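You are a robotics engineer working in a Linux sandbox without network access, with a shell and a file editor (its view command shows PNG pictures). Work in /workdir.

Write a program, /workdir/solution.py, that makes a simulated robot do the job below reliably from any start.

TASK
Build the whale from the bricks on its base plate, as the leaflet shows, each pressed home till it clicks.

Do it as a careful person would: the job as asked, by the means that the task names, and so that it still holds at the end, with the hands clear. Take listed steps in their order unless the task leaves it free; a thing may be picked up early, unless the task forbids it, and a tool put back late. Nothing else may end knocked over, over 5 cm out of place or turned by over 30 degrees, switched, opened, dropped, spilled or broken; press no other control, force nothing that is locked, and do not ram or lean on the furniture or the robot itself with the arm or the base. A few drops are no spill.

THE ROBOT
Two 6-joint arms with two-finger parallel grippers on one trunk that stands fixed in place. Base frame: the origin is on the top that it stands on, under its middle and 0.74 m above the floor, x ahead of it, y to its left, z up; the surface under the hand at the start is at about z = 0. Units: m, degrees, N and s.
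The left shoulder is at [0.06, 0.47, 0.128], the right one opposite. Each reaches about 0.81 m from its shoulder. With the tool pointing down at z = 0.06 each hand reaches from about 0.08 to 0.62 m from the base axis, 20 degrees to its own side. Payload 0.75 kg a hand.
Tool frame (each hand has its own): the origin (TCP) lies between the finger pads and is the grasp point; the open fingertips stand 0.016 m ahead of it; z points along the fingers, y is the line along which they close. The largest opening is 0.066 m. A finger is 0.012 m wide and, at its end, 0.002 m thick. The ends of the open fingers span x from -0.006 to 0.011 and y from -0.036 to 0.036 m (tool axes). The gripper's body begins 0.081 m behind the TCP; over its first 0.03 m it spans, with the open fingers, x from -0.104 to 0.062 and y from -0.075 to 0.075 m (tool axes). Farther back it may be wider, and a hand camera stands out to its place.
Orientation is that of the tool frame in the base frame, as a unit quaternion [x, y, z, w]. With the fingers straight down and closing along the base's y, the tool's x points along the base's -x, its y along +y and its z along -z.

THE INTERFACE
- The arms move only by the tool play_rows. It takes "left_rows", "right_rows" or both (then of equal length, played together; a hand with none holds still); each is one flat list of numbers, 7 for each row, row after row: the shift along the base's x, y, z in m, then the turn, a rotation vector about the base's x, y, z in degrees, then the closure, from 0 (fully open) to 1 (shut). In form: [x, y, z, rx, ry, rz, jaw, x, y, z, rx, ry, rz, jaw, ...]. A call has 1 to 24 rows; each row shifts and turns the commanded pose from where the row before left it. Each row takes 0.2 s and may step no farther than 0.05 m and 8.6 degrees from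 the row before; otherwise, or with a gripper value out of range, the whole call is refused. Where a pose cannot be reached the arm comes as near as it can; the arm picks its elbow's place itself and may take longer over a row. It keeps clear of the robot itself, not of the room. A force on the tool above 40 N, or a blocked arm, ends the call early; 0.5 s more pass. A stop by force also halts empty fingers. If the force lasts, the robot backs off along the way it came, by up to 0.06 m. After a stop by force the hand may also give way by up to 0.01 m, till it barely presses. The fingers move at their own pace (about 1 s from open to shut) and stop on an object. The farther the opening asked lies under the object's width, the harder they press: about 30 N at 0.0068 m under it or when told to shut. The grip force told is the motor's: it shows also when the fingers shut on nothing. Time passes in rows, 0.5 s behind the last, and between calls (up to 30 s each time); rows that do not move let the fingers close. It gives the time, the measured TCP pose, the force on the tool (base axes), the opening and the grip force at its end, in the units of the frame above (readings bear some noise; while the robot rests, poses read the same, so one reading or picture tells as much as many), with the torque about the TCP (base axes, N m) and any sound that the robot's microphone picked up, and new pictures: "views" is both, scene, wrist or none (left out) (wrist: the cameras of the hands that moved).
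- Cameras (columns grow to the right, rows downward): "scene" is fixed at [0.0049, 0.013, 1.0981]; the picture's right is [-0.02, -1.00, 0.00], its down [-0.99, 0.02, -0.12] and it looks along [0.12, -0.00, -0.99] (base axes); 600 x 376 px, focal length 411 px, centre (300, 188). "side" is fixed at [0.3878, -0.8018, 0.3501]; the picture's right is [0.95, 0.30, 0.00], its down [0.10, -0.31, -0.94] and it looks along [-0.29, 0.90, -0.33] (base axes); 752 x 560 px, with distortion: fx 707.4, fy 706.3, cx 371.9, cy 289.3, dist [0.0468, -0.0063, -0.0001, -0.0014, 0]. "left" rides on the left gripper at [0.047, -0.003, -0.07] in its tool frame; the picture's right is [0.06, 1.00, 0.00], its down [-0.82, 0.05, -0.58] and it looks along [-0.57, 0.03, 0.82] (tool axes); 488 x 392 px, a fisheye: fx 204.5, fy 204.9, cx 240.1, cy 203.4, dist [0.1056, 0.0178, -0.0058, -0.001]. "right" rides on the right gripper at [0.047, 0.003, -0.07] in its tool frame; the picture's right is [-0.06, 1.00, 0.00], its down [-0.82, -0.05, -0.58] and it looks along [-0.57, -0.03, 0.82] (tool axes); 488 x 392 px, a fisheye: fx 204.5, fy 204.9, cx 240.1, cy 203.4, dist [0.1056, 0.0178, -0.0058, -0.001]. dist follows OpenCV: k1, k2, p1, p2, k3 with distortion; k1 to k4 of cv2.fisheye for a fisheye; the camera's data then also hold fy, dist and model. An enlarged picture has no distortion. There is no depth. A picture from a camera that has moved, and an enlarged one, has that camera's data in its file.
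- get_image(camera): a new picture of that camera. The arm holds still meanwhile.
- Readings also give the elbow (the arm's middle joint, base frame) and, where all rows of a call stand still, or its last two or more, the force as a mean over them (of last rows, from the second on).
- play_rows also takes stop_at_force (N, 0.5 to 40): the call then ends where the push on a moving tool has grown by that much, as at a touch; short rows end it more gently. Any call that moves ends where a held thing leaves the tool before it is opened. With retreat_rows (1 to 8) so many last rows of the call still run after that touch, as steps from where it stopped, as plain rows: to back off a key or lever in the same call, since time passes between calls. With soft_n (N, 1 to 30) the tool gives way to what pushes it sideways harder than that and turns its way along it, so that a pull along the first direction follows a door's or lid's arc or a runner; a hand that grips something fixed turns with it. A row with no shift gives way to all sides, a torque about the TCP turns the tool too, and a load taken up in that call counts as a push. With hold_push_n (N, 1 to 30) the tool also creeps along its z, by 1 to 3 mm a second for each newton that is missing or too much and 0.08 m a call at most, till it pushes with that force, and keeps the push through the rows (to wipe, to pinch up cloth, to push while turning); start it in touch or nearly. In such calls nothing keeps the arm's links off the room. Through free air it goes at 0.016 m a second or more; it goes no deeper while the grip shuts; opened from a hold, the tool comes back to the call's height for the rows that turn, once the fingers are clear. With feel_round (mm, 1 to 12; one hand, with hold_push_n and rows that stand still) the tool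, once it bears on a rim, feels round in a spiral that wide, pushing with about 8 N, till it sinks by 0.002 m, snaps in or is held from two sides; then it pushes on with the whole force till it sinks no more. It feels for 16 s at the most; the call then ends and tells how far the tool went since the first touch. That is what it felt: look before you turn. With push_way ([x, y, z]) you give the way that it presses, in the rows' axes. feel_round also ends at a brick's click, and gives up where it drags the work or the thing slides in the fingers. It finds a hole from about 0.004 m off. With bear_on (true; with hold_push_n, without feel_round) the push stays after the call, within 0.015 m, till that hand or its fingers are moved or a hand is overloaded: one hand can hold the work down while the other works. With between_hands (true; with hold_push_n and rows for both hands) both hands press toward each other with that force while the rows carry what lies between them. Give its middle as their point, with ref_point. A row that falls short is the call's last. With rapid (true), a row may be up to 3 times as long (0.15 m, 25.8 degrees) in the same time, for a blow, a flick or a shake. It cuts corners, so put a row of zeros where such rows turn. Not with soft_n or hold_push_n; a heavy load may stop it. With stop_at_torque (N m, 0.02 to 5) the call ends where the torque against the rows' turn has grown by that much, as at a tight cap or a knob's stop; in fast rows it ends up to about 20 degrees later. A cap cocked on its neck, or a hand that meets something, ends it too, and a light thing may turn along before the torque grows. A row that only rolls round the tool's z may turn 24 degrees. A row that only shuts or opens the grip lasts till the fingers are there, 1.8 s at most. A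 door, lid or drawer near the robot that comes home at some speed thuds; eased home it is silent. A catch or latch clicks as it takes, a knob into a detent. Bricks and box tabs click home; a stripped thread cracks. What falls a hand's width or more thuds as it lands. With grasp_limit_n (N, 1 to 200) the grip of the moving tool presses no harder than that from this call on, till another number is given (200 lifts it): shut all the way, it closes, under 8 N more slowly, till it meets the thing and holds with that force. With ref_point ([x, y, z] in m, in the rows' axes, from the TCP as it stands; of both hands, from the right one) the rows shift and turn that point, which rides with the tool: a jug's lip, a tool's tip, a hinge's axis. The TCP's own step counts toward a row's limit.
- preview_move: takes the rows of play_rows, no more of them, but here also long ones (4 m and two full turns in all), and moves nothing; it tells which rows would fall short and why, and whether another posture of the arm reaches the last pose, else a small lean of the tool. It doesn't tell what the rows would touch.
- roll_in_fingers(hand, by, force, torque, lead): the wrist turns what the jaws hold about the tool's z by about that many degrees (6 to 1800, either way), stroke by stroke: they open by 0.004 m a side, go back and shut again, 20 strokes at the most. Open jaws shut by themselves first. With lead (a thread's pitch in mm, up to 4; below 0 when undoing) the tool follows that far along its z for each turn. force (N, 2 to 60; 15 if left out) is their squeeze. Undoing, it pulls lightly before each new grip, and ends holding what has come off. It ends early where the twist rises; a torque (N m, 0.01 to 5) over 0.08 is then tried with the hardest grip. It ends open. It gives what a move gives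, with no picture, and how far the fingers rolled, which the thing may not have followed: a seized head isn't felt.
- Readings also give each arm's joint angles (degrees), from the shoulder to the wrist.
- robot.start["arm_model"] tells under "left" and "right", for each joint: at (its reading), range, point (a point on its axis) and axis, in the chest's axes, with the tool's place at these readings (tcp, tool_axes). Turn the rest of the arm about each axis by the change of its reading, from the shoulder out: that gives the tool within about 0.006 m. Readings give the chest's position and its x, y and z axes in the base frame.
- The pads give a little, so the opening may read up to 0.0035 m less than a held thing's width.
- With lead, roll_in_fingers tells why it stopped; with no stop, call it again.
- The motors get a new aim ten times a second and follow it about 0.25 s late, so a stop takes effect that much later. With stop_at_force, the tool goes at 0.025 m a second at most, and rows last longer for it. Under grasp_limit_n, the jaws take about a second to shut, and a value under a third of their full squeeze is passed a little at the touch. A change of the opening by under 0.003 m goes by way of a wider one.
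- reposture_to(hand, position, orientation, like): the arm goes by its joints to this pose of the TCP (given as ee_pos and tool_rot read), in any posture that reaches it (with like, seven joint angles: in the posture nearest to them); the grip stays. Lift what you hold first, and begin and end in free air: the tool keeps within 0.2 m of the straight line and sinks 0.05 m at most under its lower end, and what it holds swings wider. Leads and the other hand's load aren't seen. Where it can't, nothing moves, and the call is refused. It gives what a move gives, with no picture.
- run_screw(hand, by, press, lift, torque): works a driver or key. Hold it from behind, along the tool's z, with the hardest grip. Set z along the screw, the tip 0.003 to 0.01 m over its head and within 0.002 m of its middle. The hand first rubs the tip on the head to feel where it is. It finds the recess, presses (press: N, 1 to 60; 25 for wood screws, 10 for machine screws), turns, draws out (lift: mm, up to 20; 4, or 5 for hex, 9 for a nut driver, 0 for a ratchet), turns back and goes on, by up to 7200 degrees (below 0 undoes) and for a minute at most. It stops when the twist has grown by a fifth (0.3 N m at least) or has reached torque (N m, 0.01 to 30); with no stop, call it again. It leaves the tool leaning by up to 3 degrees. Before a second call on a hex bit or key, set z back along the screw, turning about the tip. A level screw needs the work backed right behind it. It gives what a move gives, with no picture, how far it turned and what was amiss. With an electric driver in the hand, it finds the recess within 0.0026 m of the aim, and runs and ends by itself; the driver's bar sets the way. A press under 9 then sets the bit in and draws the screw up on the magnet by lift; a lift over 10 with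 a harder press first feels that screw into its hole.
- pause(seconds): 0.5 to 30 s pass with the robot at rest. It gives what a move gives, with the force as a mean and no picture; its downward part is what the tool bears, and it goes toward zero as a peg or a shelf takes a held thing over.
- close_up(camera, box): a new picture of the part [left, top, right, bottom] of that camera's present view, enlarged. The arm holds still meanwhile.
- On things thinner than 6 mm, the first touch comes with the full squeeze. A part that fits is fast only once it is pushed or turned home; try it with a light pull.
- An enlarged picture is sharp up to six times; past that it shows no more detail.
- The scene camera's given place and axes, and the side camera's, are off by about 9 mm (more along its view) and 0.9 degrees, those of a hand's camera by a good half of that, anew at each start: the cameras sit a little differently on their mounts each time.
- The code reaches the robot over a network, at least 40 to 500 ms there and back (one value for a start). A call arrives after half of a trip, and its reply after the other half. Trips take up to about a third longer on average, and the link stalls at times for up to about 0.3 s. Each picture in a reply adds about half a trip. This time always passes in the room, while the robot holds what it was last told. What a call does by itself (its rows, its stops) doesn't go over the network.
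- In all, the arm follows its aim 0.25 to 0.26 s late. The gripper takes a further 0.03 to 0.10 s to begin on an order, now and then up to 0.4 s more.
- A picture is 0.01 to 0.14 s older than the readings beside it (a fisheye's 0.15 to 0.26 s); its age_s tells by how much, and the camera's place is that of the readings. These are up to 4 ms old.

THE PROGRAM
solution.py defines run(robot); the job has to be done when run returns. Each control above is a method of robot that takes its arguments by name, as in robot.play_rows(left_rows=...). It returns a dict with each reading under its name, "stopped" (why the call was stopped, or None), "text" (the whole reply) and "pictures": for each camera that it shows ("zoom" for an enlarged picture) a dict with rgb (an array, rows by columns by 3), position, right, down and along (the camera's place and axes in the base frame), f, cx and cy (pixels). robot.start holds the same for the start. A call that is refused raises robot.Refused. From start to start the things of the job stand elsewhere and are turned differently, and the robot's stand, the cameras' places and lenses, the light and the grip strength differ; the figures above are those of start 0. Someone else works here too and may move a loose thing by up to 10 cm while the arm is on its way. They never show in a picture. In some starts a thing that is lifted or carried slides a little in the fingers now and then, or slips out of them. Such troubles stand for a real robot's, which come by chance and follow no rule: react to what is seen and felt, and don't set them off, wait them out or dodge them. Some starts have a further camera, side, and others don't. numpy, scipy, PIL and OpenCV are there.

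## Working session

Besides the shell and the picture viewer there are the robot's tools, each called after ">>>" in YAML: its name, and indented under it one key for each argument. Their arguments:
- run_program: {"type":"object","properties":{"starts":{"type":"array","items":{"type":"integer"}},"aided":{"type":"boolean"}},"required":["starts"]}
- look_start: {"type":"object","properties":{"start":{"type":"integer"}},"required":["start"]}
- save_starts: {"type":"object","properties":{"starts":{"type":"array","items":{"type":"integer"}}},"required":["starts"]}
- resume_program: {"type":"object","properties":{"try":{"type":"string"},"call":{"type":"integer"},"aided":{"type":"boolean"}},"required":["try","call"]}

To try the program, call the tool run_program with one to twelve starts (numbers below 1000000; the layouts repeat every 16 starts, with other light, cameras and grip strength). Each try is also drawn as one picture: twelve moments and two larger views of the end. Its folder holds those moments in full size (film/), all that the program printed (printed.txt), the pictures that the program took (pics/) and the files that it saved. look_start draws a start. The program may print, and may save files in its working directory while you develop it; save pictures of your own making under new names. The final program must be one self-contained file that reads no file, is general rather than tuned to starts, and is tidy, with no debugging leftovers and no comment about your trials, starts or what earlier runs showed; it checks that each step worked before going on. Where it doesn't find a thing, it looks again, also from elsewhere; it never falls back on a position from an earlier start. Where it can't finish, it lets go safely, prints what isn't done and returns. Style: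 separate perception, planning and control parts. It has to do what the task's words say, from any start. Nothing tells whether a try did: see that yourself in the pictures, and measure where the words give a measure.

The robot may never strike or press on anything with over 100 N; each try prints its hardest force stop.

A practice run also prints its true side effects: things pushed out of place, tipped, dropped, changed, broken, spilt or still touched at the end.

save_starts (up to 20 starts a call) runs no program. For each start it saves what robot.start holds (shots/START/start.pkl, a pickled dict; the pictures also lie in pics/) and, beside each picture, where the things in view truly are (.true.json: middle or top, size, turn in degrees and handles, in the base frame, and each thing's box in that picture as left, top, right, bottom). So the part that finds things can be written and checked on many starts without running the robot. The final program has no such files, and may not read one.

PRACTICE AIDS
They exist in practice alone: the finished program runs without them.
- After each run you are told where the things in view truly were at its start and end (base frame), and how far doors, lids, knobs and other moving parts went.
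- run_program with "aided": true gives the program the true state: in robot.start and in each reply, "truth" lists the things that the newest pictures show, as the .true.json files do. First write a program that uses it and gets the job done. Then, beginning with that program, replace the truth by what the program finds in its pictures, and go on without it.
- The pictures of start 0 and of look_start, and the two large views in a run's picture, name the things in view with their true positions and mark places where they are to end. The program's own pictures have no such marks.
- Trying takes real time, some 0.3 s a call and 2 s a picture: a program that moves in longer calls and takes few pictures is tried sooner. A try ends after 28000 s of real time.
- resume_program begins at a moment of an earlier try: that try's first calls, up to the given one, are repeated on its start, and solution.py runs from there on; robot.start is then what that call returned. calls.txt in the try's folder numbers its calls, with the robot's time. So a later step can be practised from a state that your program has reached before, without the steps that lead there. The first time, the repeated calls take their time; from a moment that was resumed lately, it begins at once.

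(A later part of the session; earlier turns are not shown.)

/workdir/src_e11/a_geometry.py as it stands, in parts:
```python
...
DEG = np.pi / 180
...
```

```bash
cd /workdir && grep -B24 "did not get where" runs/035_start3/log.txt | grep -v " rim " | head -17| cut -c1-150; echo; grep -B22 "did not get where" runs/035_start10/log.txt | grep -v " rim "| head -14 | cut -c1-150; echo;  grep -B14 -A12 "did not get where" runs/035_start16/log.txt | grep -v " rim "| cut -c1-150; sed -n '/^class Chain/,/^class Calibration/p' src/c_hand.py
```

```text
  134 travel left (207 177 71.4 y-60 t0.3)
  137   follow left n10 miss (0.6 -1.9 -0.3 | 0.1 -0.1 -0.1) F [-0.2  1.5 -0.7]
  140   follow left n9 miss (1.3 -1.6 3.4 | -0.4 -0.3 -0.0) F [-2.2  5.8 -1. ]
  143   follow left n10 miss (-0.6 18.7 20.5 | -59.7 -3.1 0.4) F [-2.7  9.7  1. ]
  143 DROP 1 (207 177 71.4 y-60 t0.3)
  143 SETBACK tumbled light blue round brick
  145   follow left n3 miss (0.5 0.3 14.8 | 0.1 0.1 0.2) F [-1.5  3.5  0.2]
  146   #18 scan
  146 scan [light blue round brick 0.98 (204 266 8.1 y29 t0.9)]
  146 travel left (207 157 66.4 y-45 t0.0)
  148   follow left n13 miss (0.2 0.1 -11.4 | -59.5 -11.3 14.2) F [ 2.3 -7.8 -3. ]
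  148   #19 scan
  148 scan [light blue round brick 0.98 (204 266 8.0 y29 t0.9)]
  148 stray 0.34 (204 266 8.2 y29 t1.8) 4 [((0, 180), 0.34, 237), ((20,), 0.34, 237), ((40, 90), 0.34, 237), ((140, 160), 0.34, 237), ((65, 115), 0.34
  148 travel left (207 157 66.4 y-90 t0.0)
  152   follow left n12 miss (-0.0 -0.4 -15.0 | -59.5 12.7 -26.4) F [  2.8 -10.4  -2.7]
  152   #20 scan

  180   follow left n10 miss (-0.1 -0.4 2.0 | 0.1 -0.3 0.2) F [-0.9  2.5 -0.1]
  182   follow left n11 miss (-2.4 17.4 22.1 | -61.8 -9.1 0.4) F [-3.3  9.1  1.2]
  182 DROP 0 (256 200 71.1 y-60 t1.0)
  182 SETBACK tumbled blue sloped brick
  184   follow left n3 miss (0.1 0.1 15.0 | 0.1 0.0 0.1) F [-0.3  0.1  0.1]
  185   #27 scan
  185 scan [blue sloped brick 1.66 (261 307 1.4 y106 t0.6), grey 2x4 plate 1.39 (149 273 -4.4 y120 t0.3)]
  185 travel left (258 181 66.4 y-45 t0.0)
  187   follow left n13 miss (-0.0 -0.4 -9.0 | -59.9 -16.9 14.1) F [ 5.1 -9.  -3. ]
  187   #28 scan
  187 scan [blue sloped brick 1.67 (261 307 1.9 y106 t0.7), grey 2x4 plate 1.39 (149 273 -3.7 y120 t0.3)]
  187 stray 0.41 (233 188 17.9 y-39 t89.9) 6 [((0, 180), 0.12, 285), ((20,), 0.23, 227), ((40, 90), 0.41, 174), ((140, 160), 0.41, 174), ((65, 115), 0
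  187 travel left (258 181 66.4 y-45 t0.0)
  199   follow left n13 miss (0.9 -0.8 -11.9 | -59.9 -16.9 14.2) F [  3.6 -10.1  -3.3]

  765   held 0.83 slid (1.6 -0.1 1.3 | -6.4 1.2 3.0) at [ 4.12 -0.06  0.29]
  765 put down (268 344 8.0 y-120 t0.0) (270 345 26.3 y19 t55.0)
  765 travel left (271 345 64.0 y19 t27.0)
  772   follow left n25 miss (-1.9 0.6 -3.1 | 1.0 0.2 -0.3) F [0.8 1.  2.4]
  772   #109 held
  772   held 0.69 slid (-0.1 0.0 0.2 | 0.1 -0.2 0.2) at [ 4.   -0.03  0.48]
  772 scan []
  775   follow left n9 miss (-0.0 -3.1 0.7 | -0.7 0.1 -0.3) F [0.2 2.7 7.4]
  777   press 2 F [-3.7  2.6 19.6] click False
  777 let go at tilt 68
  781   follow left n4 miss (0.2 1.0 1.3 | 0.3 -0.2 0.2) F [ 0.8 -1.3  0.2]
  781 travel left (269 347 66.4 y-180 t0.0)
  785   follow left n37 miss (-45.0 -1.5 12.1 | 56.5 -9.9 -144.3) F [-3.8  0.2 -0.3]
  785 SETBACK the left hand did not get where it was sent
  787   follow left n3 miss (1.2 -1.6 -0.5 | 0.2 -0.1 -0.3) F [-1.4  2.5 -2.7]
  788   #110 scan
  788 scan [? 0.00 (281 341 15.0 y0 t0.0), blue sloped brick 1.81 (340 307 8.7 y150 t0.8)]
  788 travel left (269 347 66.4 y-180 t0.0)
  796   follow left n29 miss (-2.2 -0.2 -3.1 | -0.0 0.1 -0.0) F [0.  1.1 1.1]
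  796   #111 scan
  796 scan [white round plate 0.85 (261 347 4.9 y48 t0.8), blue sloped brick 1.61 (334 310 6.4 y150 t1.7)]
  796 stray 0.16 (262 351 12.6 y55 t16.7) 2 [((0, 180), 0.15, 201), ((20,), 0.16, 223), ((40, 90), 0.16, 223), ((140, 160), 0.16, 223), ((65, 115), 0.
  796 travel left (269 347 66.4 y90 t0.0)
  810   follow left n49 miss (1.9 -0.7 2.8 | -0.4 -0.1 -0.0) F [ 0.2  1.  -1.4]
class Chain:
    """An arm's kinematics as the robot reports them; the end of the chain lies between the fingertips."""

    JOINTS = [0, 1, 3, 4, 5, 6]

    def __init__(self, start, side):
        model = start["arm_model"][side]
        chest = pose(start["chest position"], Rotation.from_matrix(np.array(start["chest axes"]).T).as_matrix())
        self.home = np.array(model["at"])[self.JOINTS] * DEG
        self.points = apply(chest, np.array(model["point"])[self.JOINTS])
        self.axes = unit(np.array(model["axis"])[self.JOINTS] @ chest[:3, :3].T)
        self.tool = chest @ pose(model["tcp"], Rotation.from_matrix(np.array(model["tool_axes"]).T).as_matrix())
        self.shoulder = self.points[1]

    def forward(self, joints):
        """The fingertips' pose and its Jacobian."""
        carried, axes, points = np.eye(4), [], []
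        for axis, point, angle in zip(self.axes, self.points, joints - self.home):
            axes.append(carried[:3, :3] @ axis)
            points.append(apply(carried, point))
            turn = rot(axis * angle)
            carried = carried @ pose(point - turn @ point, turn)
        tips = carried @ self.tool @ TCP_TO_TIPS
        return tips, np.r_[np.cross(axes, tips[:3, 3] - points).T, np.transpose(axes)]

    def solve(self, target, joints):
        """Joint angles near the given ones that bring the fingertips to the target, and the distance left."""
        joints = np.array(joints, float)
        for _ in range(40):
            tips, jacobian = self.forward(joints)
            miss = difference(target, tips)
            if np.abs(miss).max() < 1e-6:
                break
            step = np.linalg.solve(jacobian.T @ jacobian + 1e-5 * np.eye(6), jacobian.T @ miss)
            joints += step * min(1.0, 0.4 / np.abs(step).max())
        return joints, np.linalg.norm(miss[:3])


class Calibration:
```

```bash
cd /workdir && cat > t64.py <<'EOF'
from dev import *
import sys
for run,t0,t1 in (('035_start3',136,175),('035_start10',178,188),('035_start16',772,800)):
    M=pickle.load(open('runs/%s/moves.pkl'%run,'rb'));print(run)
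    for side,t,(j0,a0),aims,j,pr,F in M:
        if t0<t<t1: print('%.0f'%t,len(aims),np.round(aims[-1]/DEG),np.round(j/DEG))
S=pickle.load(open('shots/3/start.pkl','rb'));print(S['arm_model']['left']['range'])
EOF
python3 t64.py; grep -n -E " 14[0-9]\.| 15[0-9]\." runs/035_start3/calls.txt | head -20 | cut -c1-250
```

```text
035_start3
137 11 [ 64.   1. 117.  -0.  63.   3.] [ 64.   0. 117.   0.  63.   3.]
140 10 [ 72.  40.  77. -15. 121.  11.] [ 72.  40.  78. -15. 120.  11.]
142 1 [ 72.  40.  78. -15. 120.  11.] [ 72.  40.  78. -15. 120.  11.]
143 11 [ 64.  -2. 114.  -0.  69.   3.] [ 73.  43.  71. -16. 125.  10.]
144 1 [ 73.  43.  71. -16. 125.  10.] [ 73.  43.  70. -16. 125.  10.]
145 4 [ 73.  42.  69. -16. 127.  10.] [ 73.  43.  70. -16. 125.  10.]
146 1 [ 73.  43.  70. -16. 125.  10.] [ 73.  44.  70. -16. 125.  10.]
148 14 [ 66.   4. 114.  -0.  62.  20.] [ 73.  44.  70. -16. 125.  10.]
152 13 [ 66.   4. 114.  -0.  62. -25.] [ 73.  43.  70. -16. 126.  10.]
156 14 [ 55. -13. 133.  -0.  60.  10.] [ 73.  42.  70. -16. 126.  10.]
157 1 [ 73.  42.  70. -16. 126.  10.] [ 74.  42.  70. -16. 126.  10.]
158 4 [ 74.  41.  70. -17. 127.   9.] [ 74.  42.  71. -17. 126.  10.]
160 1 [ 74.  42.  71. -17. 126.  10.] [ 74.  42.  71. -16. 125.  10.]
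164 13 [ 66.   4. 114.  -0.  62. -25.] [ 65.   3. 114.   0.  63. -25.]
169 13 [ 67.  43.  65.  -6. 115.  -7.] [ 67.  43.  66.  -6. 115.  -7.]
171 4 [ 67.  44.  66.  -6. 113.  -7.] [ 67.  44.  66.  -6. 113.  -7.]
173 6 [ 65.  46.  67.  -3. 111.  -3.] [ 65.  46.  67.  -3. 110.  -2.]
175 1 [ 65.  46.  67.  -3. 110.  -2.] [ 65.  46.  67.  -3. 110.  -2.]
035_start10
180 11 [ 66.  42.  76. -23. 121.   5.] [ 66.  42.  76. -23. 121.   5.]
182 1 [ 66.  42.  76. -23. 121.   5.] [ 66.  42.  76. -23. 121.   5.]
182 12 [ 56.  -1. 113.  -4.  67.  -4.] [ 67.  44.  70. -23. 125.   4.]
183 1 [ 67.  44.  70. -23. 125.   4.] [ 67.  45.  69. -24. 126.   4.]
184 4 [ 67.  44.  68. -24. 127.   4.] [ 67.  45.  69. -24. 125.   4.]
185 1 [ 67.  45.  69. -24. 125.   4.] [ 67.  45.  69. -23. 125.   5.]
187 14 [ 57.   5. 113.  -5.  62.  13.] [ 67.  45.  69. -24. 125.   4.]
035_start16
772 26 [ 52. -20. 145. -30.  50.  92.] [ 51. -21. 145. -30.  50.  91.]
775 10 [ 76.   1. 154. -65.  59. 150.] [ 76.   1. 155. -65.  60. 150.]
777 7 [ 76.   3. 155. -65.  59. 151.] [ 76.   3. 154. -66.  61. 151.]
778 3 [ 76.   3. 154. -66.  61. 151.] [ 76.   3. 154. -66.  61. 151.]
779 1 [ 76.   3. 154. -66.  61. 151.] [ 76.   3. 154. -65.  61. 151.]
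781 5 [ 76.  -4. 154. -62.  64. 143.] [ 76.  -4. 154. -62.  63. 143.]
785 38 [  29.  -15.  135.    3.   58. -151.] [ 27. -26. 160. -38.   3.  41.]
786 1 [ 27. -26. 160. -38.   3.  41.] [ 27. -26. 160. -40.   3.  44.]
787 4 [ 27. -30. 159. -18.   8.  21.] [ 26. -30. 159. -16.   8.  19.]
788 1 [ 26. -30. 159. -16.   8.  19.] [ 26. -31. 159. -16.   8.  19.]
796 30 [  29.  -15.  135.    3.   58. -151.] [  29.  -15.  134.    3.   59. -151.]
[[-175.0, 175.0], [-104.0, 70.0], [0.0, 0.0], [2.0, 178.0], [-175.0, 175.0], [-105.0, 126.0], [-175.0, 175.0]]
77:77 140.1 s play_rows
78:78 141.6 s play_rows
79:79 142.6 s play_rows
80:80 143.6 s play_rows
81:81 144.6 s play_rows
82:82 145.5 s play_rows
83:83 145.8 s close_up
84:84 147.7 s play_rows
85:85 148.0 s close_up
86:86 152.0 s play_rows
87:87 152.3 s close_up
88:88 156.4 s play_rows
89:89 157.4 s play_rows
90:90 158.4 s play_rows
91:91 159.5 s play_rows
92:92 159.8 s close_up
```

```bash
cd /workdir && for s in 1 2 3; do echo "== $s"; sed -n '/STEP 0 white round/,/STEP 0 [bgrl]/p' runs/035_start$s/log.txt | grep -E "stray|take |grip |let go|SETBACK|held [0-9]|put down|drag" | grep -v '#' | sed -E 's/ [0-9]+ \[\(\(.*//; s/\) \[.*leeway.*/)/; s/ at \[.*//' | cut -c1-110; done
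```

```text
== 1
  294 take 0.70 (0.2 -0.0 -0.7 | 0.2 -0.2 0.1)
  300 grip 30.5 (-0.4 0.8 0.8 | 0.3 -0.3 0.1)
  302   held 0.59 slid (0.3 0.0 -0.3 | -0.2 0.2 0.1)
  312 SETBACK tumbled white round plate
  320 stray 0.71 (123 -314 10.2 y-116 t2.3)
  325 take 0.87 (-1.5 -0.8 -2.3 | 0.1 -0.9 0.0)
  328 grip 30.7 (-0.5 0.8 0.5 | 0.3 0.0 0.2)
  330   held 0.83 slid (0.6 -0.1 0.4 | -0.5 1.7 -0.4)
  330 put down (244 -292 8.0 y-30 t0.0) (242 -289 23.7 y115 t55.0)
  335   held 0.53 slid (-0.7 -0.1 1.3 | -3.1 2.1 -2.3)
  340 let go at tilt 92
  348 stray 0.56 (231 -266 18.3 y-102 t0.4)
  356 take 0.92 (2.4 -3.2 -3.0 | -0.0 0.7 0.6)
  367 grip 30.2 (-1.8 -1.8 -2.9 | -0.2 -0.3 -0.0)
  369   held 0.78 slid (0.3 -0.0 -1.1 | 1.1 0.2 -1.3)
  369 put down (376 -280 8.0 y-150 t0.0) (376 -279 25.5 y93 t55.0)
  374   held 0.58 slid (-1.1 -0.0 2.1 | 1.0 3.9 0.5)
  380 let go at tilt 86
  389 stray 0.54 (381 -247 16.9 y-178 t1.2)
  396 take 0.89 (-4.6 -0.3 -1.6 | -1.2 1.2 0.0)
  400 grip 30.2 (-0.5 0.9 -0.7 | 0.1 -0.0 0.1)
  401   held 0.89 slid (1.2 -0.1 -0.1 | -0.6 -0.1 -0.2)
  401 put down (376 -244 8.0 y60 t0.0) (375 -241 23.8 y110 t55.0)
  405 SETBACK the right arm was stopped: stopped in row 10 (right hand): the held thing left the tool; the com
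  417 stray 0.00 (346 -214 140.8 y-138 t35.1)
  427 stray 0.00 (424 -245 142.3 y87 t35.1)
  434 stray 0.00 (317 -130 197.0 y-5 t34.8)
  443 stray 0.00 (258 -121 175.1 y-73 t35.3)
  452 stray 0.00 (321 -170 175.5 y-4 t35.1)
  484 take 0.41 (-0.0 -0.0 -0.5 | -0.0 -0.0 -12.8)
  484 SETBACK the white round plate is no longer where it was
  498 take 0.40 (-0.8 3.0 -1.2 | -0.0 -0.0 -17.4)
  498 SETBACK the white round plate is no longer where it was
  511 take 0.42 (1.3 -4.1 -0.4 | -0.0 -0.0 12.7)
  511 SETBACK the white round plate is no longer where it was
== 2
  550 take 0.73 (-0.2 0.5 0.1 | 0.1 -0.1 -0.1)
  553 grip 30.2 (0.2 -0.6 -0.1 | -0.1 -0.1 0.1)
  554   held 0.60 slid (-0.2 -0.2 0.3 | 0.2 0.3 0.2)
  564 SETBACK tumbled white round plate
  570 stray 0.73 (281 -378 19.1 y177 t0.2)
  576 take 0.82 (-2.3 -2.9 -1.5 | -0.1 0.6 1.3)
  581 grip 30.5 (-0.3 -0.3 0.1 | -0.4 -0.1 -0.1)
  582   held 0.75 slid (-0.8 -0.1 -0.4 | -0.3 -0.9 0.7)
  582 put down (232 -52 8.0 y120 t0.0) (234 -54 23.3 y-55 t53.0)
  588   held 0.58 slid (-0.3 0.1 0.5 | 0.1 -0.3 0.1)
  595 put down (136 32 0.0 y-90 t0.0) (136 34 15.6 y95 t27.0)
  602   held 0.78 slid (-0.6 -0.1 1.0 | 0.8 4.6 -0.2)
  607 let go at tilt 113
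  613 stray 0.63 (139 52 10.9 y-131 t2.5)
  629 take 0.94 (-0.0 0.7 -3.9 | -0.7 2.6 -1.0)
  632 grip 0.1 (0.2 -0.4 -0.1 | -0.1 -0.3 -0.0)
  632 SETBACK the fingers missed the white round plate
  644 stray 0.54 (90 2 17.6 y-152 t3.9)
  651 take 0.92 (0.5 -8.1 -11.9 | 2.4 0.1 -5.5)
  654 grip 30.9 (1.5 -1.1 -0.2 | -0.2 -0.2 -0.1)
  655   held 0.88 slid (1.1 -0.0 -0.7 | -0.4 -0.0 -2.0)
  655 put down (244 284 8.0 y180 t0.0) (248 286 22.7 y30 t53.0)
  660   held 0.73 slid (-0.2 0.0 0.6 | -2.9 0.6 1.8)
  665 let go at tilt 89
  672 stray 0.22 (249 283 25.3 y-60 t88.3)
  680 stray 0.04 (244 285 19.5 y-60 t87.1)
  686 stray 0.00 (303 376 153.7 y-177 t35.1)
  692 stray 0.17 (213 269 16.5 y-87 t42.4)
  697 stray 0.00 (395 392 153.8 y139 t35.4)
  709 stray 0.00 (401 325 153.7 y48 t35.3)
  725 stray 0.00 (35 54 153.9 y-4 t35.3)
  730 stray 0.00 (-7 103 153.3 y-93 t35.3)
  744 stray 0.00 (244 13 209.5 y-92 t34.8)
  753 stray 0.00 (313 79 185.3 y177 t34.6)
  762 stray 0.00 (243 35 188.9 y-114 t35.5)
  777 stray 0.00 (229 -100 156.2 y-4 t35.1)
  785 stray 0.79 (77 -127 16.5 y-97 t35.7)
  793 take 0.60 (0.5 -4.4 2.3 | -0.9 8.4 1.6)
  798 grip 0.0 (-0.0 -0.1 0.4 | -0.2 -0.7 0.1)
  798 SETBACK the fingers missed the white round plate
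== 3
  562 take 0.69 (0.9 -0.0 -0.6 | 0.5 -0.0 -0.1)
  566 grip 30.7 (-0.6 -1.0 -0.2 | -0.2 0.3 0.0)
  568   held 0.64 slid (0.3 -0.0 0.1 | 0.6 -0.6 0.2)
  568 put down (208 -40 8.0 y0 t0.0) (208 -39 11.1 y90 t0.6)
  572   held 0.62 slid (-0.0 -0.1 0.1 | 0.3 -0.1 0.1)
  577 let go at tilt 0
  597 take 0.72 (-0.1 -0.3 -0.5 | -0.3 -0.1 -0.0)
  601 grip 30.8 (0.0 0.5 0.8 | -0.0 -0.1 0.1)
  602   held 0.60 slid (-0.6 0.1 0.3 | -0.4 0.1 0.0)
  614 SETBACK tumbled white round plate
  621 stray 0.66 (70 133 10.3 y-128 t2.6)
  627 take 0.90 (0.3 1.2 -1.5 | 3.1 0.3 2.3)
  631 grip 0.0 (0.2 0.5 0.5 | 0.0 0.0 -0.0)
  631 SETBACK the fingers missed the white round plate
  643 stray 0.65 (42 172 10.8 y-142 t0.9)
  649 take 0.96 (0.1 0.6 -1.0 | -1.2 -0.6 -0.0)
  653 grip 28.2 (0.9 0.9 -1.4 | 0.4 -0.3 0.3)
  654   held 0.91 slid (2.9 0.2 1.2 | 0.1 -0.5 3.4)
  654 put down (196 128 8.0 y-150 t0.0) (198 128 26.1 y9 t55.0)
  659   held 0.71 slid (0.1 -0.1 0.2 | -2.3 -3.6 -1.3)
  668 put down (100 116 0.0 y180 t0.0) (102 115 18.0 y-21 t51.0)
  672   held 0.63 slid (-0.2 -0.0 -0.0 | -0.0 -0.0 -0.0)
  680 put down (208 -40 8.0 y120 t0.0) (208 -43 25.0 y-81 t27.0)
  685   held 0.54 slid (-0.8 -0.1 0.7 | -1.1 -4.0 -4.0)
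  690 let go at tilt 118
  706 stray 0.68 (214 -45 17.0 y-89 t2.4)
  722 take 0.95 (1.0 1.5 -0.1 | -2.3 2.2 -0.2)
  726 grip 30.5 (-0.9 1.1 -0.8 | 0.2 0.1 -0.2)
  727   held 0.81 slid (-0.5 0.1 0.5 | 0.9 -0.7 -0.9)
  727 put down (232 -40 8.0 y150 t0.0) (234 -40 23.2 y1 t53.0)
  735   held 0.74 slid (0.2 -0.0 -0.1 | 0.2 -2.6 -0.0)
  740 let go at tilt 83
  761 stray 0.80 (256 -38 18.4 y-107 t0.9)
  781 take 0.93 (3.8 6.7 -1.9 | -1.4 1.4 -3.0)
  785 grip 27.8 (-0.7 -0.3 0.2 | -0.2 0.0 0.1)
  787   held 0.80 slid (4.2 0.1 4.8 | -5.6 0.9 4.4)
  787 put down (316 224 8.0 y60 t0.0) (315 223 30.7 y-122 t59.0)
  797   held 0.75 slid (-0.0 0.0 0.3 | 0.5 -0.7 -0.0)
  803 let go at tilt 77
```

```bash
cd /workdir && awk '$1>=582 && $1<=596' runs/035_start2/log.txt | grep -v -E " rim |#" | cut -c1-140; awk '$1>=654 && $1<=681' runs/035_start3/log.txt | grep -v -E " rim |#"| cut -c1-140;  awk '$1>=621 && $1<=631' runs/035_start3/log.txt | grep -v -E " rim |#"| cut -c1-140; awk '$1>=613 && $1<=632' runs/035_start2/log.txt | grep -v -E " rim |#"| cut -c1-140; for s in 1 2 3 4 5 10 13 16; do grep -E "put down .* t[3-9][0-9]\.[0-9]\)$|let go" runs/035_start$s/log.txt | grep -A1 "put down" | grep -v '^--' | awk '{printf "%s ", $NF}'; echo; done
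```

```text
  582   follow right n3 miss (0.4 -0.4 -0.0 | 0.0 -0.2 0.1) F [-2.2 -0.4 -1.4]
  582   held 0.75 slid (-0.8 -0.1 -0.4 | -0.3 -0.9 0.7) at [ 1.65 -0.05 -2.61]
  582 put down (232 -52 8.0 y120 t0.0) (234 -54 23.3 y-55 t53.0)
  582 travel right (234 -54 60.7 y-55 t27.0)
  588   follow right n19 miss (-0.7 1.2 -0.3 | 0.7 -0.0 -0.2) F [-1.7 -7.5 -0.9]
  588   held 0.58 slid (-0.3 0.1 0.5 | 0.1 -0.3 0.1) at [ 1.33  0.03 -2.15]
  588 scan []
  590   follow right n9 miss (-1.2 -1.0 -1.7 | -0.2 0.1 -0.1) F [0.7 7.2 2.6]
  592   press 2 F [-1.6 -3.3 10.8] click False
  595   follow right n4 miss (-0.6 0.2 6.2 | 0.4 -0.3 -0.4) F [ 1.5 11.1 -1.8]
  595 put down (136 32 0.0 y-90 t0.0) (136 34 15.6 y95 t27.0)
  595 travel right (136 34 61.0 y95 t27.0)
  654   follow left n3 miss (-1.2 -1.1 -0.9 | 0.0 0.3 -0.4) F [-0.8  2.7  1. ]
  654   held 0.91 slid (2.9 0.2 1.2 | 0.1 -0.5 3.4) at [ 2.6   0.22 -0.94]
  654 put down (196 128 8.0 y-150 t0.0) (198 128 26.1 y9 t55.0)
  654 travel left (199 128 62.2 y9 t27.0)
  659   follow left n16 miss (1.1 1.5 2.1 | -0.1 -0.3 0.2) F [ 0.7 -0.8 -1.3]
  659   held 0.71 slid (0.1 -0.1 0.2 | -2.3 -3.6 -1.3) at [ 2.68  0.14 -0.79]
  659 scan [light blue round brick 1.61 (210 188 9.5 y30 t0.4)]
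  663   follow left n9 miss (0.4 -1.1 -0.8 | 0.1 -0.0 -0.2) F [0.7 2.6 3.2]
  665   press 2 F [-2.9  3.5 13.3] click False
  668   follow left n4 miss (-0.1 -1.2 2.9 | -0.1 -0.0 -0.2) F [ 0.   0.4 -2.5]
  668 put down (100 116 0.0 y180 t0.0) (102 115 18.0 y-21 t51.0)
  668 travel left (103 115 62.5 y-21 t27.0)
  672   follow left n11 miss (-0.7 1.4 -2.7 | 0.6 -0.0 -0.2) F [ 1.1  0.2 -0.1]
  672   held 0.63 slid (-0.2 -0.0 -0.0 | -0.0 -0.0 -0.0) at [ 2.52  0.13 -0.82]
  672 scan []
  675   follow left n10 miss (-0.0 -0.5 -1.6 | -0.2 0.3 -0.3) F [-0.5  3.3  4. ]
  677   press 2 F [ 1.4  3.9 14.7] click False
  680   follow left n4 miss (0.9 0.4 2.7 | -0.1 -0.4 0.1) F [-0.6 -0.6 -0.5]
  680 put down (208 -40 8.0 y120 t0.0) (208 -43 25.0 y-81 t27.0)
  680 travel left (208 -43 62.4 y-81 t27.0)
  621   follow left n4 miss (-0.0 1.6 -0.7 | 0.2 -0.1 -0.1) F [-0.4  0.4 -1.4]
  621 scan [white round plate 1.22 (70 133 4.8 y69 t0.8)]
  621 stray 0.66 (70 133 10.3 y-128 t2.6) 4 [((0, 180), 0.66, 193)]
  621 lies (-254.8 33.0 -68.1 | 34.4 175.1 -3.3) aside 280.45
  621 travel left (70 133 36.1 y-72 t38.0)
  625   follow left n11 miss (-0.1 -2.4 2.2 | -0.5 -0.0 0.3) F [ 0.   4.7 -0.7]
  627   follow left n3 miss (0.0 0.7 -0.1 | 0.1 0.1 -0.0) F [-0.1 -0.5  0.8]
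  627 take 0.90 (0.3 1.2 -1.5 | 3.1 0.3 2.3) [-0.7   0.27 -0.27  0.41 -0.31 -0.64] leeway 239
  629   follow left n5 miss (0.1 0.5 0.6 | 0.0 0.0 -0.0) F [ 1.3 -2.6 -0.8]
  631 grip 0.0 (0.2 0.5 0.5 | 0.0 0.0 -0.0)
  631 SETBACK the fingers missed the white round plate
  613   follow right n7 miss (-0.7 1.3 0.2 | 0.3 0.2 -0.1) F [-1.2 -5.3 -1.1]
  613 scan [white round plate 1.19 (139 52 5.1 y70 t0.9)]
  613 stray 0.63 (139 52 10.9 y-131 t2.5) 2 [((0, 180), 0.63, 198)]
  613 lies (155.2 -25.0 -67.5 | -54.8 -170.6 3.7) aside 180.61
  613 travel right (300 -480 200.0 y-0 t0.0)
  621   follow right n25 miss (-0.2 -1.6 0.6 | -0.0 -0.0 0.0) F [-0.1  0.  -1. ]
  621 travel left (139 52 36.6 y49 t38.0)
  627   follow left n25 miss (-0.6 -0.8 -1.0 | -0.6 0.4 -0.0) F [-0.9  0.7 -1.4]
  629   follow left n3 miss (0.1 0.5 -0.8 | -0.2 0.0 -0.1) F [-0.1  0.3 -0.8]
  629 take 0.94 (-0.0 0.7 -3.9 | -0.7 2.6 -1.0) [-1.93 -0.73  0.49  2.97  1.94 -1.42] leeway 216
  631   follow left n5 miss (0.1 -0.8 0.2 | -0.1 -0.2 -0.0) F [-1.3  1.1 -0.8]
  632 grip 0.1 (0.2 -0.4 -0.1 | -0.1 -0.3 -0.0)
  632 SETBACK the fingers missed the white round plate
t55.0) 92 t55.0) 86 t55.0) 0 
t44.3) t44.7) 33 t53.0) 113 t53.0) 89 
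t55.0) 81 t55.0) t51.0) 118 t53.0) 83 t59.0) 77 
t59.0) 77 

t45.2) 20 t57.0) 79 
t55.0) 85 
t44.7) 20 t55.0) 68 
```

```bash
cd /workdir && cat runs/029_*/log.txt runs/033_*/log.txt | grep -E "^ *[0-9]+ take " | awk '{print $3}' | sort -n | head -30 | tr '\n' ' '; echo; cat runs/029_*/log.txt runs/033_*/log.txt | grep -cE "^ *[0-9]+ take "; grep -h -B1 "no longer where" runs/0{25,28,29,31,33,35}_*/log.txt | grep " take " | awk '{print $3}' | sort -n | tr '\n' ' '; sed -n 1,96p src/e_table.py | grep -v '#DBG$'
```

```text
0.03 0.03 0.03 0.59 0.59 0.59 0.59 0.59 0.60 0.61 0.61 0.61 0.61 0.61 0.61 0.61 0.61 0.62 0.62 0.62 0.62 0.62 0.62 0.63 0.63 0.63 0.63 0.63 0.63 0.63 
394
0.02 0.02 0.03 0.03 0.03 0.05 0.06 0.10 0.13 0.14 0.15 0.16 0.17 0.20 0.22 0.23 0.24 0.24 0.24 0.25 0.25 0.25 0.26 0.26 0.26 0.27 0.28 0.28 0.29 0.30 0.30 0.31 0.31 0.32 0.32 0.35 0.36 0.39 0.40 0.40 0.41 0.41 0.42 0.42 

# =============================================================================
# Perception: the map of the table
# =============================================================================

class Table:
    """What is known of the table: the board, the base plate with the steps done on it, and the loose parts."""

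    SAME_PLACE = 22 * MM

    def __init__(self):
        self.board = self.base = self.overview = None
        self.built, self.loose = [], []
        self.scene_shift = np.eye(4)

    @property
    def assembly(self):
        return Body([(BASE_PLATE.shape, np.eye(4))] + [(step.kind.shape, step.seat) for step in self.built])

    def standing(self, place):
        """The pose of a thing that stands flat on whatever is under that place."""
        return upright(place, floor_at(self.board, place[:3, 3]))

    def parts_near(self, point, distance):
        return [part for part in self.loose if part.distance(point) < distance]

    def candidates(self, kind):
        """The loose parts that may be of that kind, the likeliest first."""
        return sorted((part for part in self.loose if part.doubt(kind) < 0.7), key=lambda part: part.doubt(kind))

    def count(self, kind):
        """How many loose parts are clearly of that kind."""
        return sum(part.kind is kind and part.score > Sighting.CLEAR for part in self.loose)

    def has_turned_up(self, kind, before):
        """Whether more parts of that kind are known than `before`, and all that the leaflet still asks for."""
        return self.count(kind) >= max(before + 1, sum(step.kind is kind for step in LEAFLET[len(self.built):]))

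    def see_from_above(self, picture):
        """Take stock from the overhead picture."""
        picture.frame = self.scene_shift @ picture.frame
        board, score = find_board(picture)
        if score < FAIR_FIT:
            return
        self.board = upright(board, 0.0)
        fit = find_assembly(Ground(picture), self.assembly, self.base)
        covers = [(MAST, inverse(picture.frame), 6 * MM)]
        if fit.score > FAIR_FIT:
            if self.base is None or not alike(picture.frame @ fit.pose, self.base, 10 * MM):
                self.base = self.standing(picture.frame @ fit.pose)
            covers.append((self.assembly, fit.pose, 3 * MM))
        hidden = cover(*covers)
        self.overview = Ground(picture, hidden)
        self._update(self.overview, find_parts(self.overview, self.board, hidden))

    def see_base(self, picture, covers, least=WEAK_FIT):
        """The fit of the base plate in a hand camera's picture, or None."""
        hidden = cover(*covers)
        fit = find_assembly(Ground(picture, hidden), self.assembly, self.base, hidden)
        return fit if fit.score > least else None

    def track_base(self, picture, base, covers):
        """The base plate's pose, from a picture that shows it close to `base`; or None."""
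        whale, hidden = self.assembly, cover(*covers)
        fit = fit_edges(picture, whale, inverse(picture.frame) @ base, information_of(8 * MM, 3 * DEG), hidden)
        if fit.score < 0.5:
            level = whale.corners()[:, 2].mean()
            fit = max(fit, fit_standing(picture, whale, base, level, 7 * MM, np.arange(-2, 3, 2) * DEG, hidden),
                      key=lambda item: item.score)
        if fit.score < (FAINT_FIT if alike(picture.frame @ fit.pose, base, 3 * MM, DEG) else FAIR_FIT):
            return None
        self.base = self.standing(picture.frame @ fit.pose)
        return picture.frame @ fit.pose

    def shows_base_down(self, picture, base, covers):
        """Whether the picture shows the base plate still standing at `base`, neither lifted nor tipped."""
        fit = fit_edges(picture, self.assembly, inverse(picture.frame) @ base, information_of(8 * MM, 3 * DEG),
                        cover(*covers))
        moved = difference(picture.frame @ fit.pose, base)
        return fit.score >= WEAK_FIT and moved[2] <= 4 * MM and np.linalg.norm(moved[3:5]) <= 2.5 * DEG

    def see_part(self, picture, covers, kind, place, flat):
        """The fit of a loose part that should lie at `place`, flat or otherwise."""
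        hidden = cover(*covers, (self.assembly, inverse(picture.frame) @ self.base, -1 * MM))
        if not flat:
            return fit_near(picture, kind, [inverse(picture.frame) @ place], hidden)
        yaws = np.arange(-6, 7, 3) * DEG
        return fit_standing(picture, kind.body, place, kind.shape.height, 7 * MM, yaws, hidden, 0.6 * MM)
```

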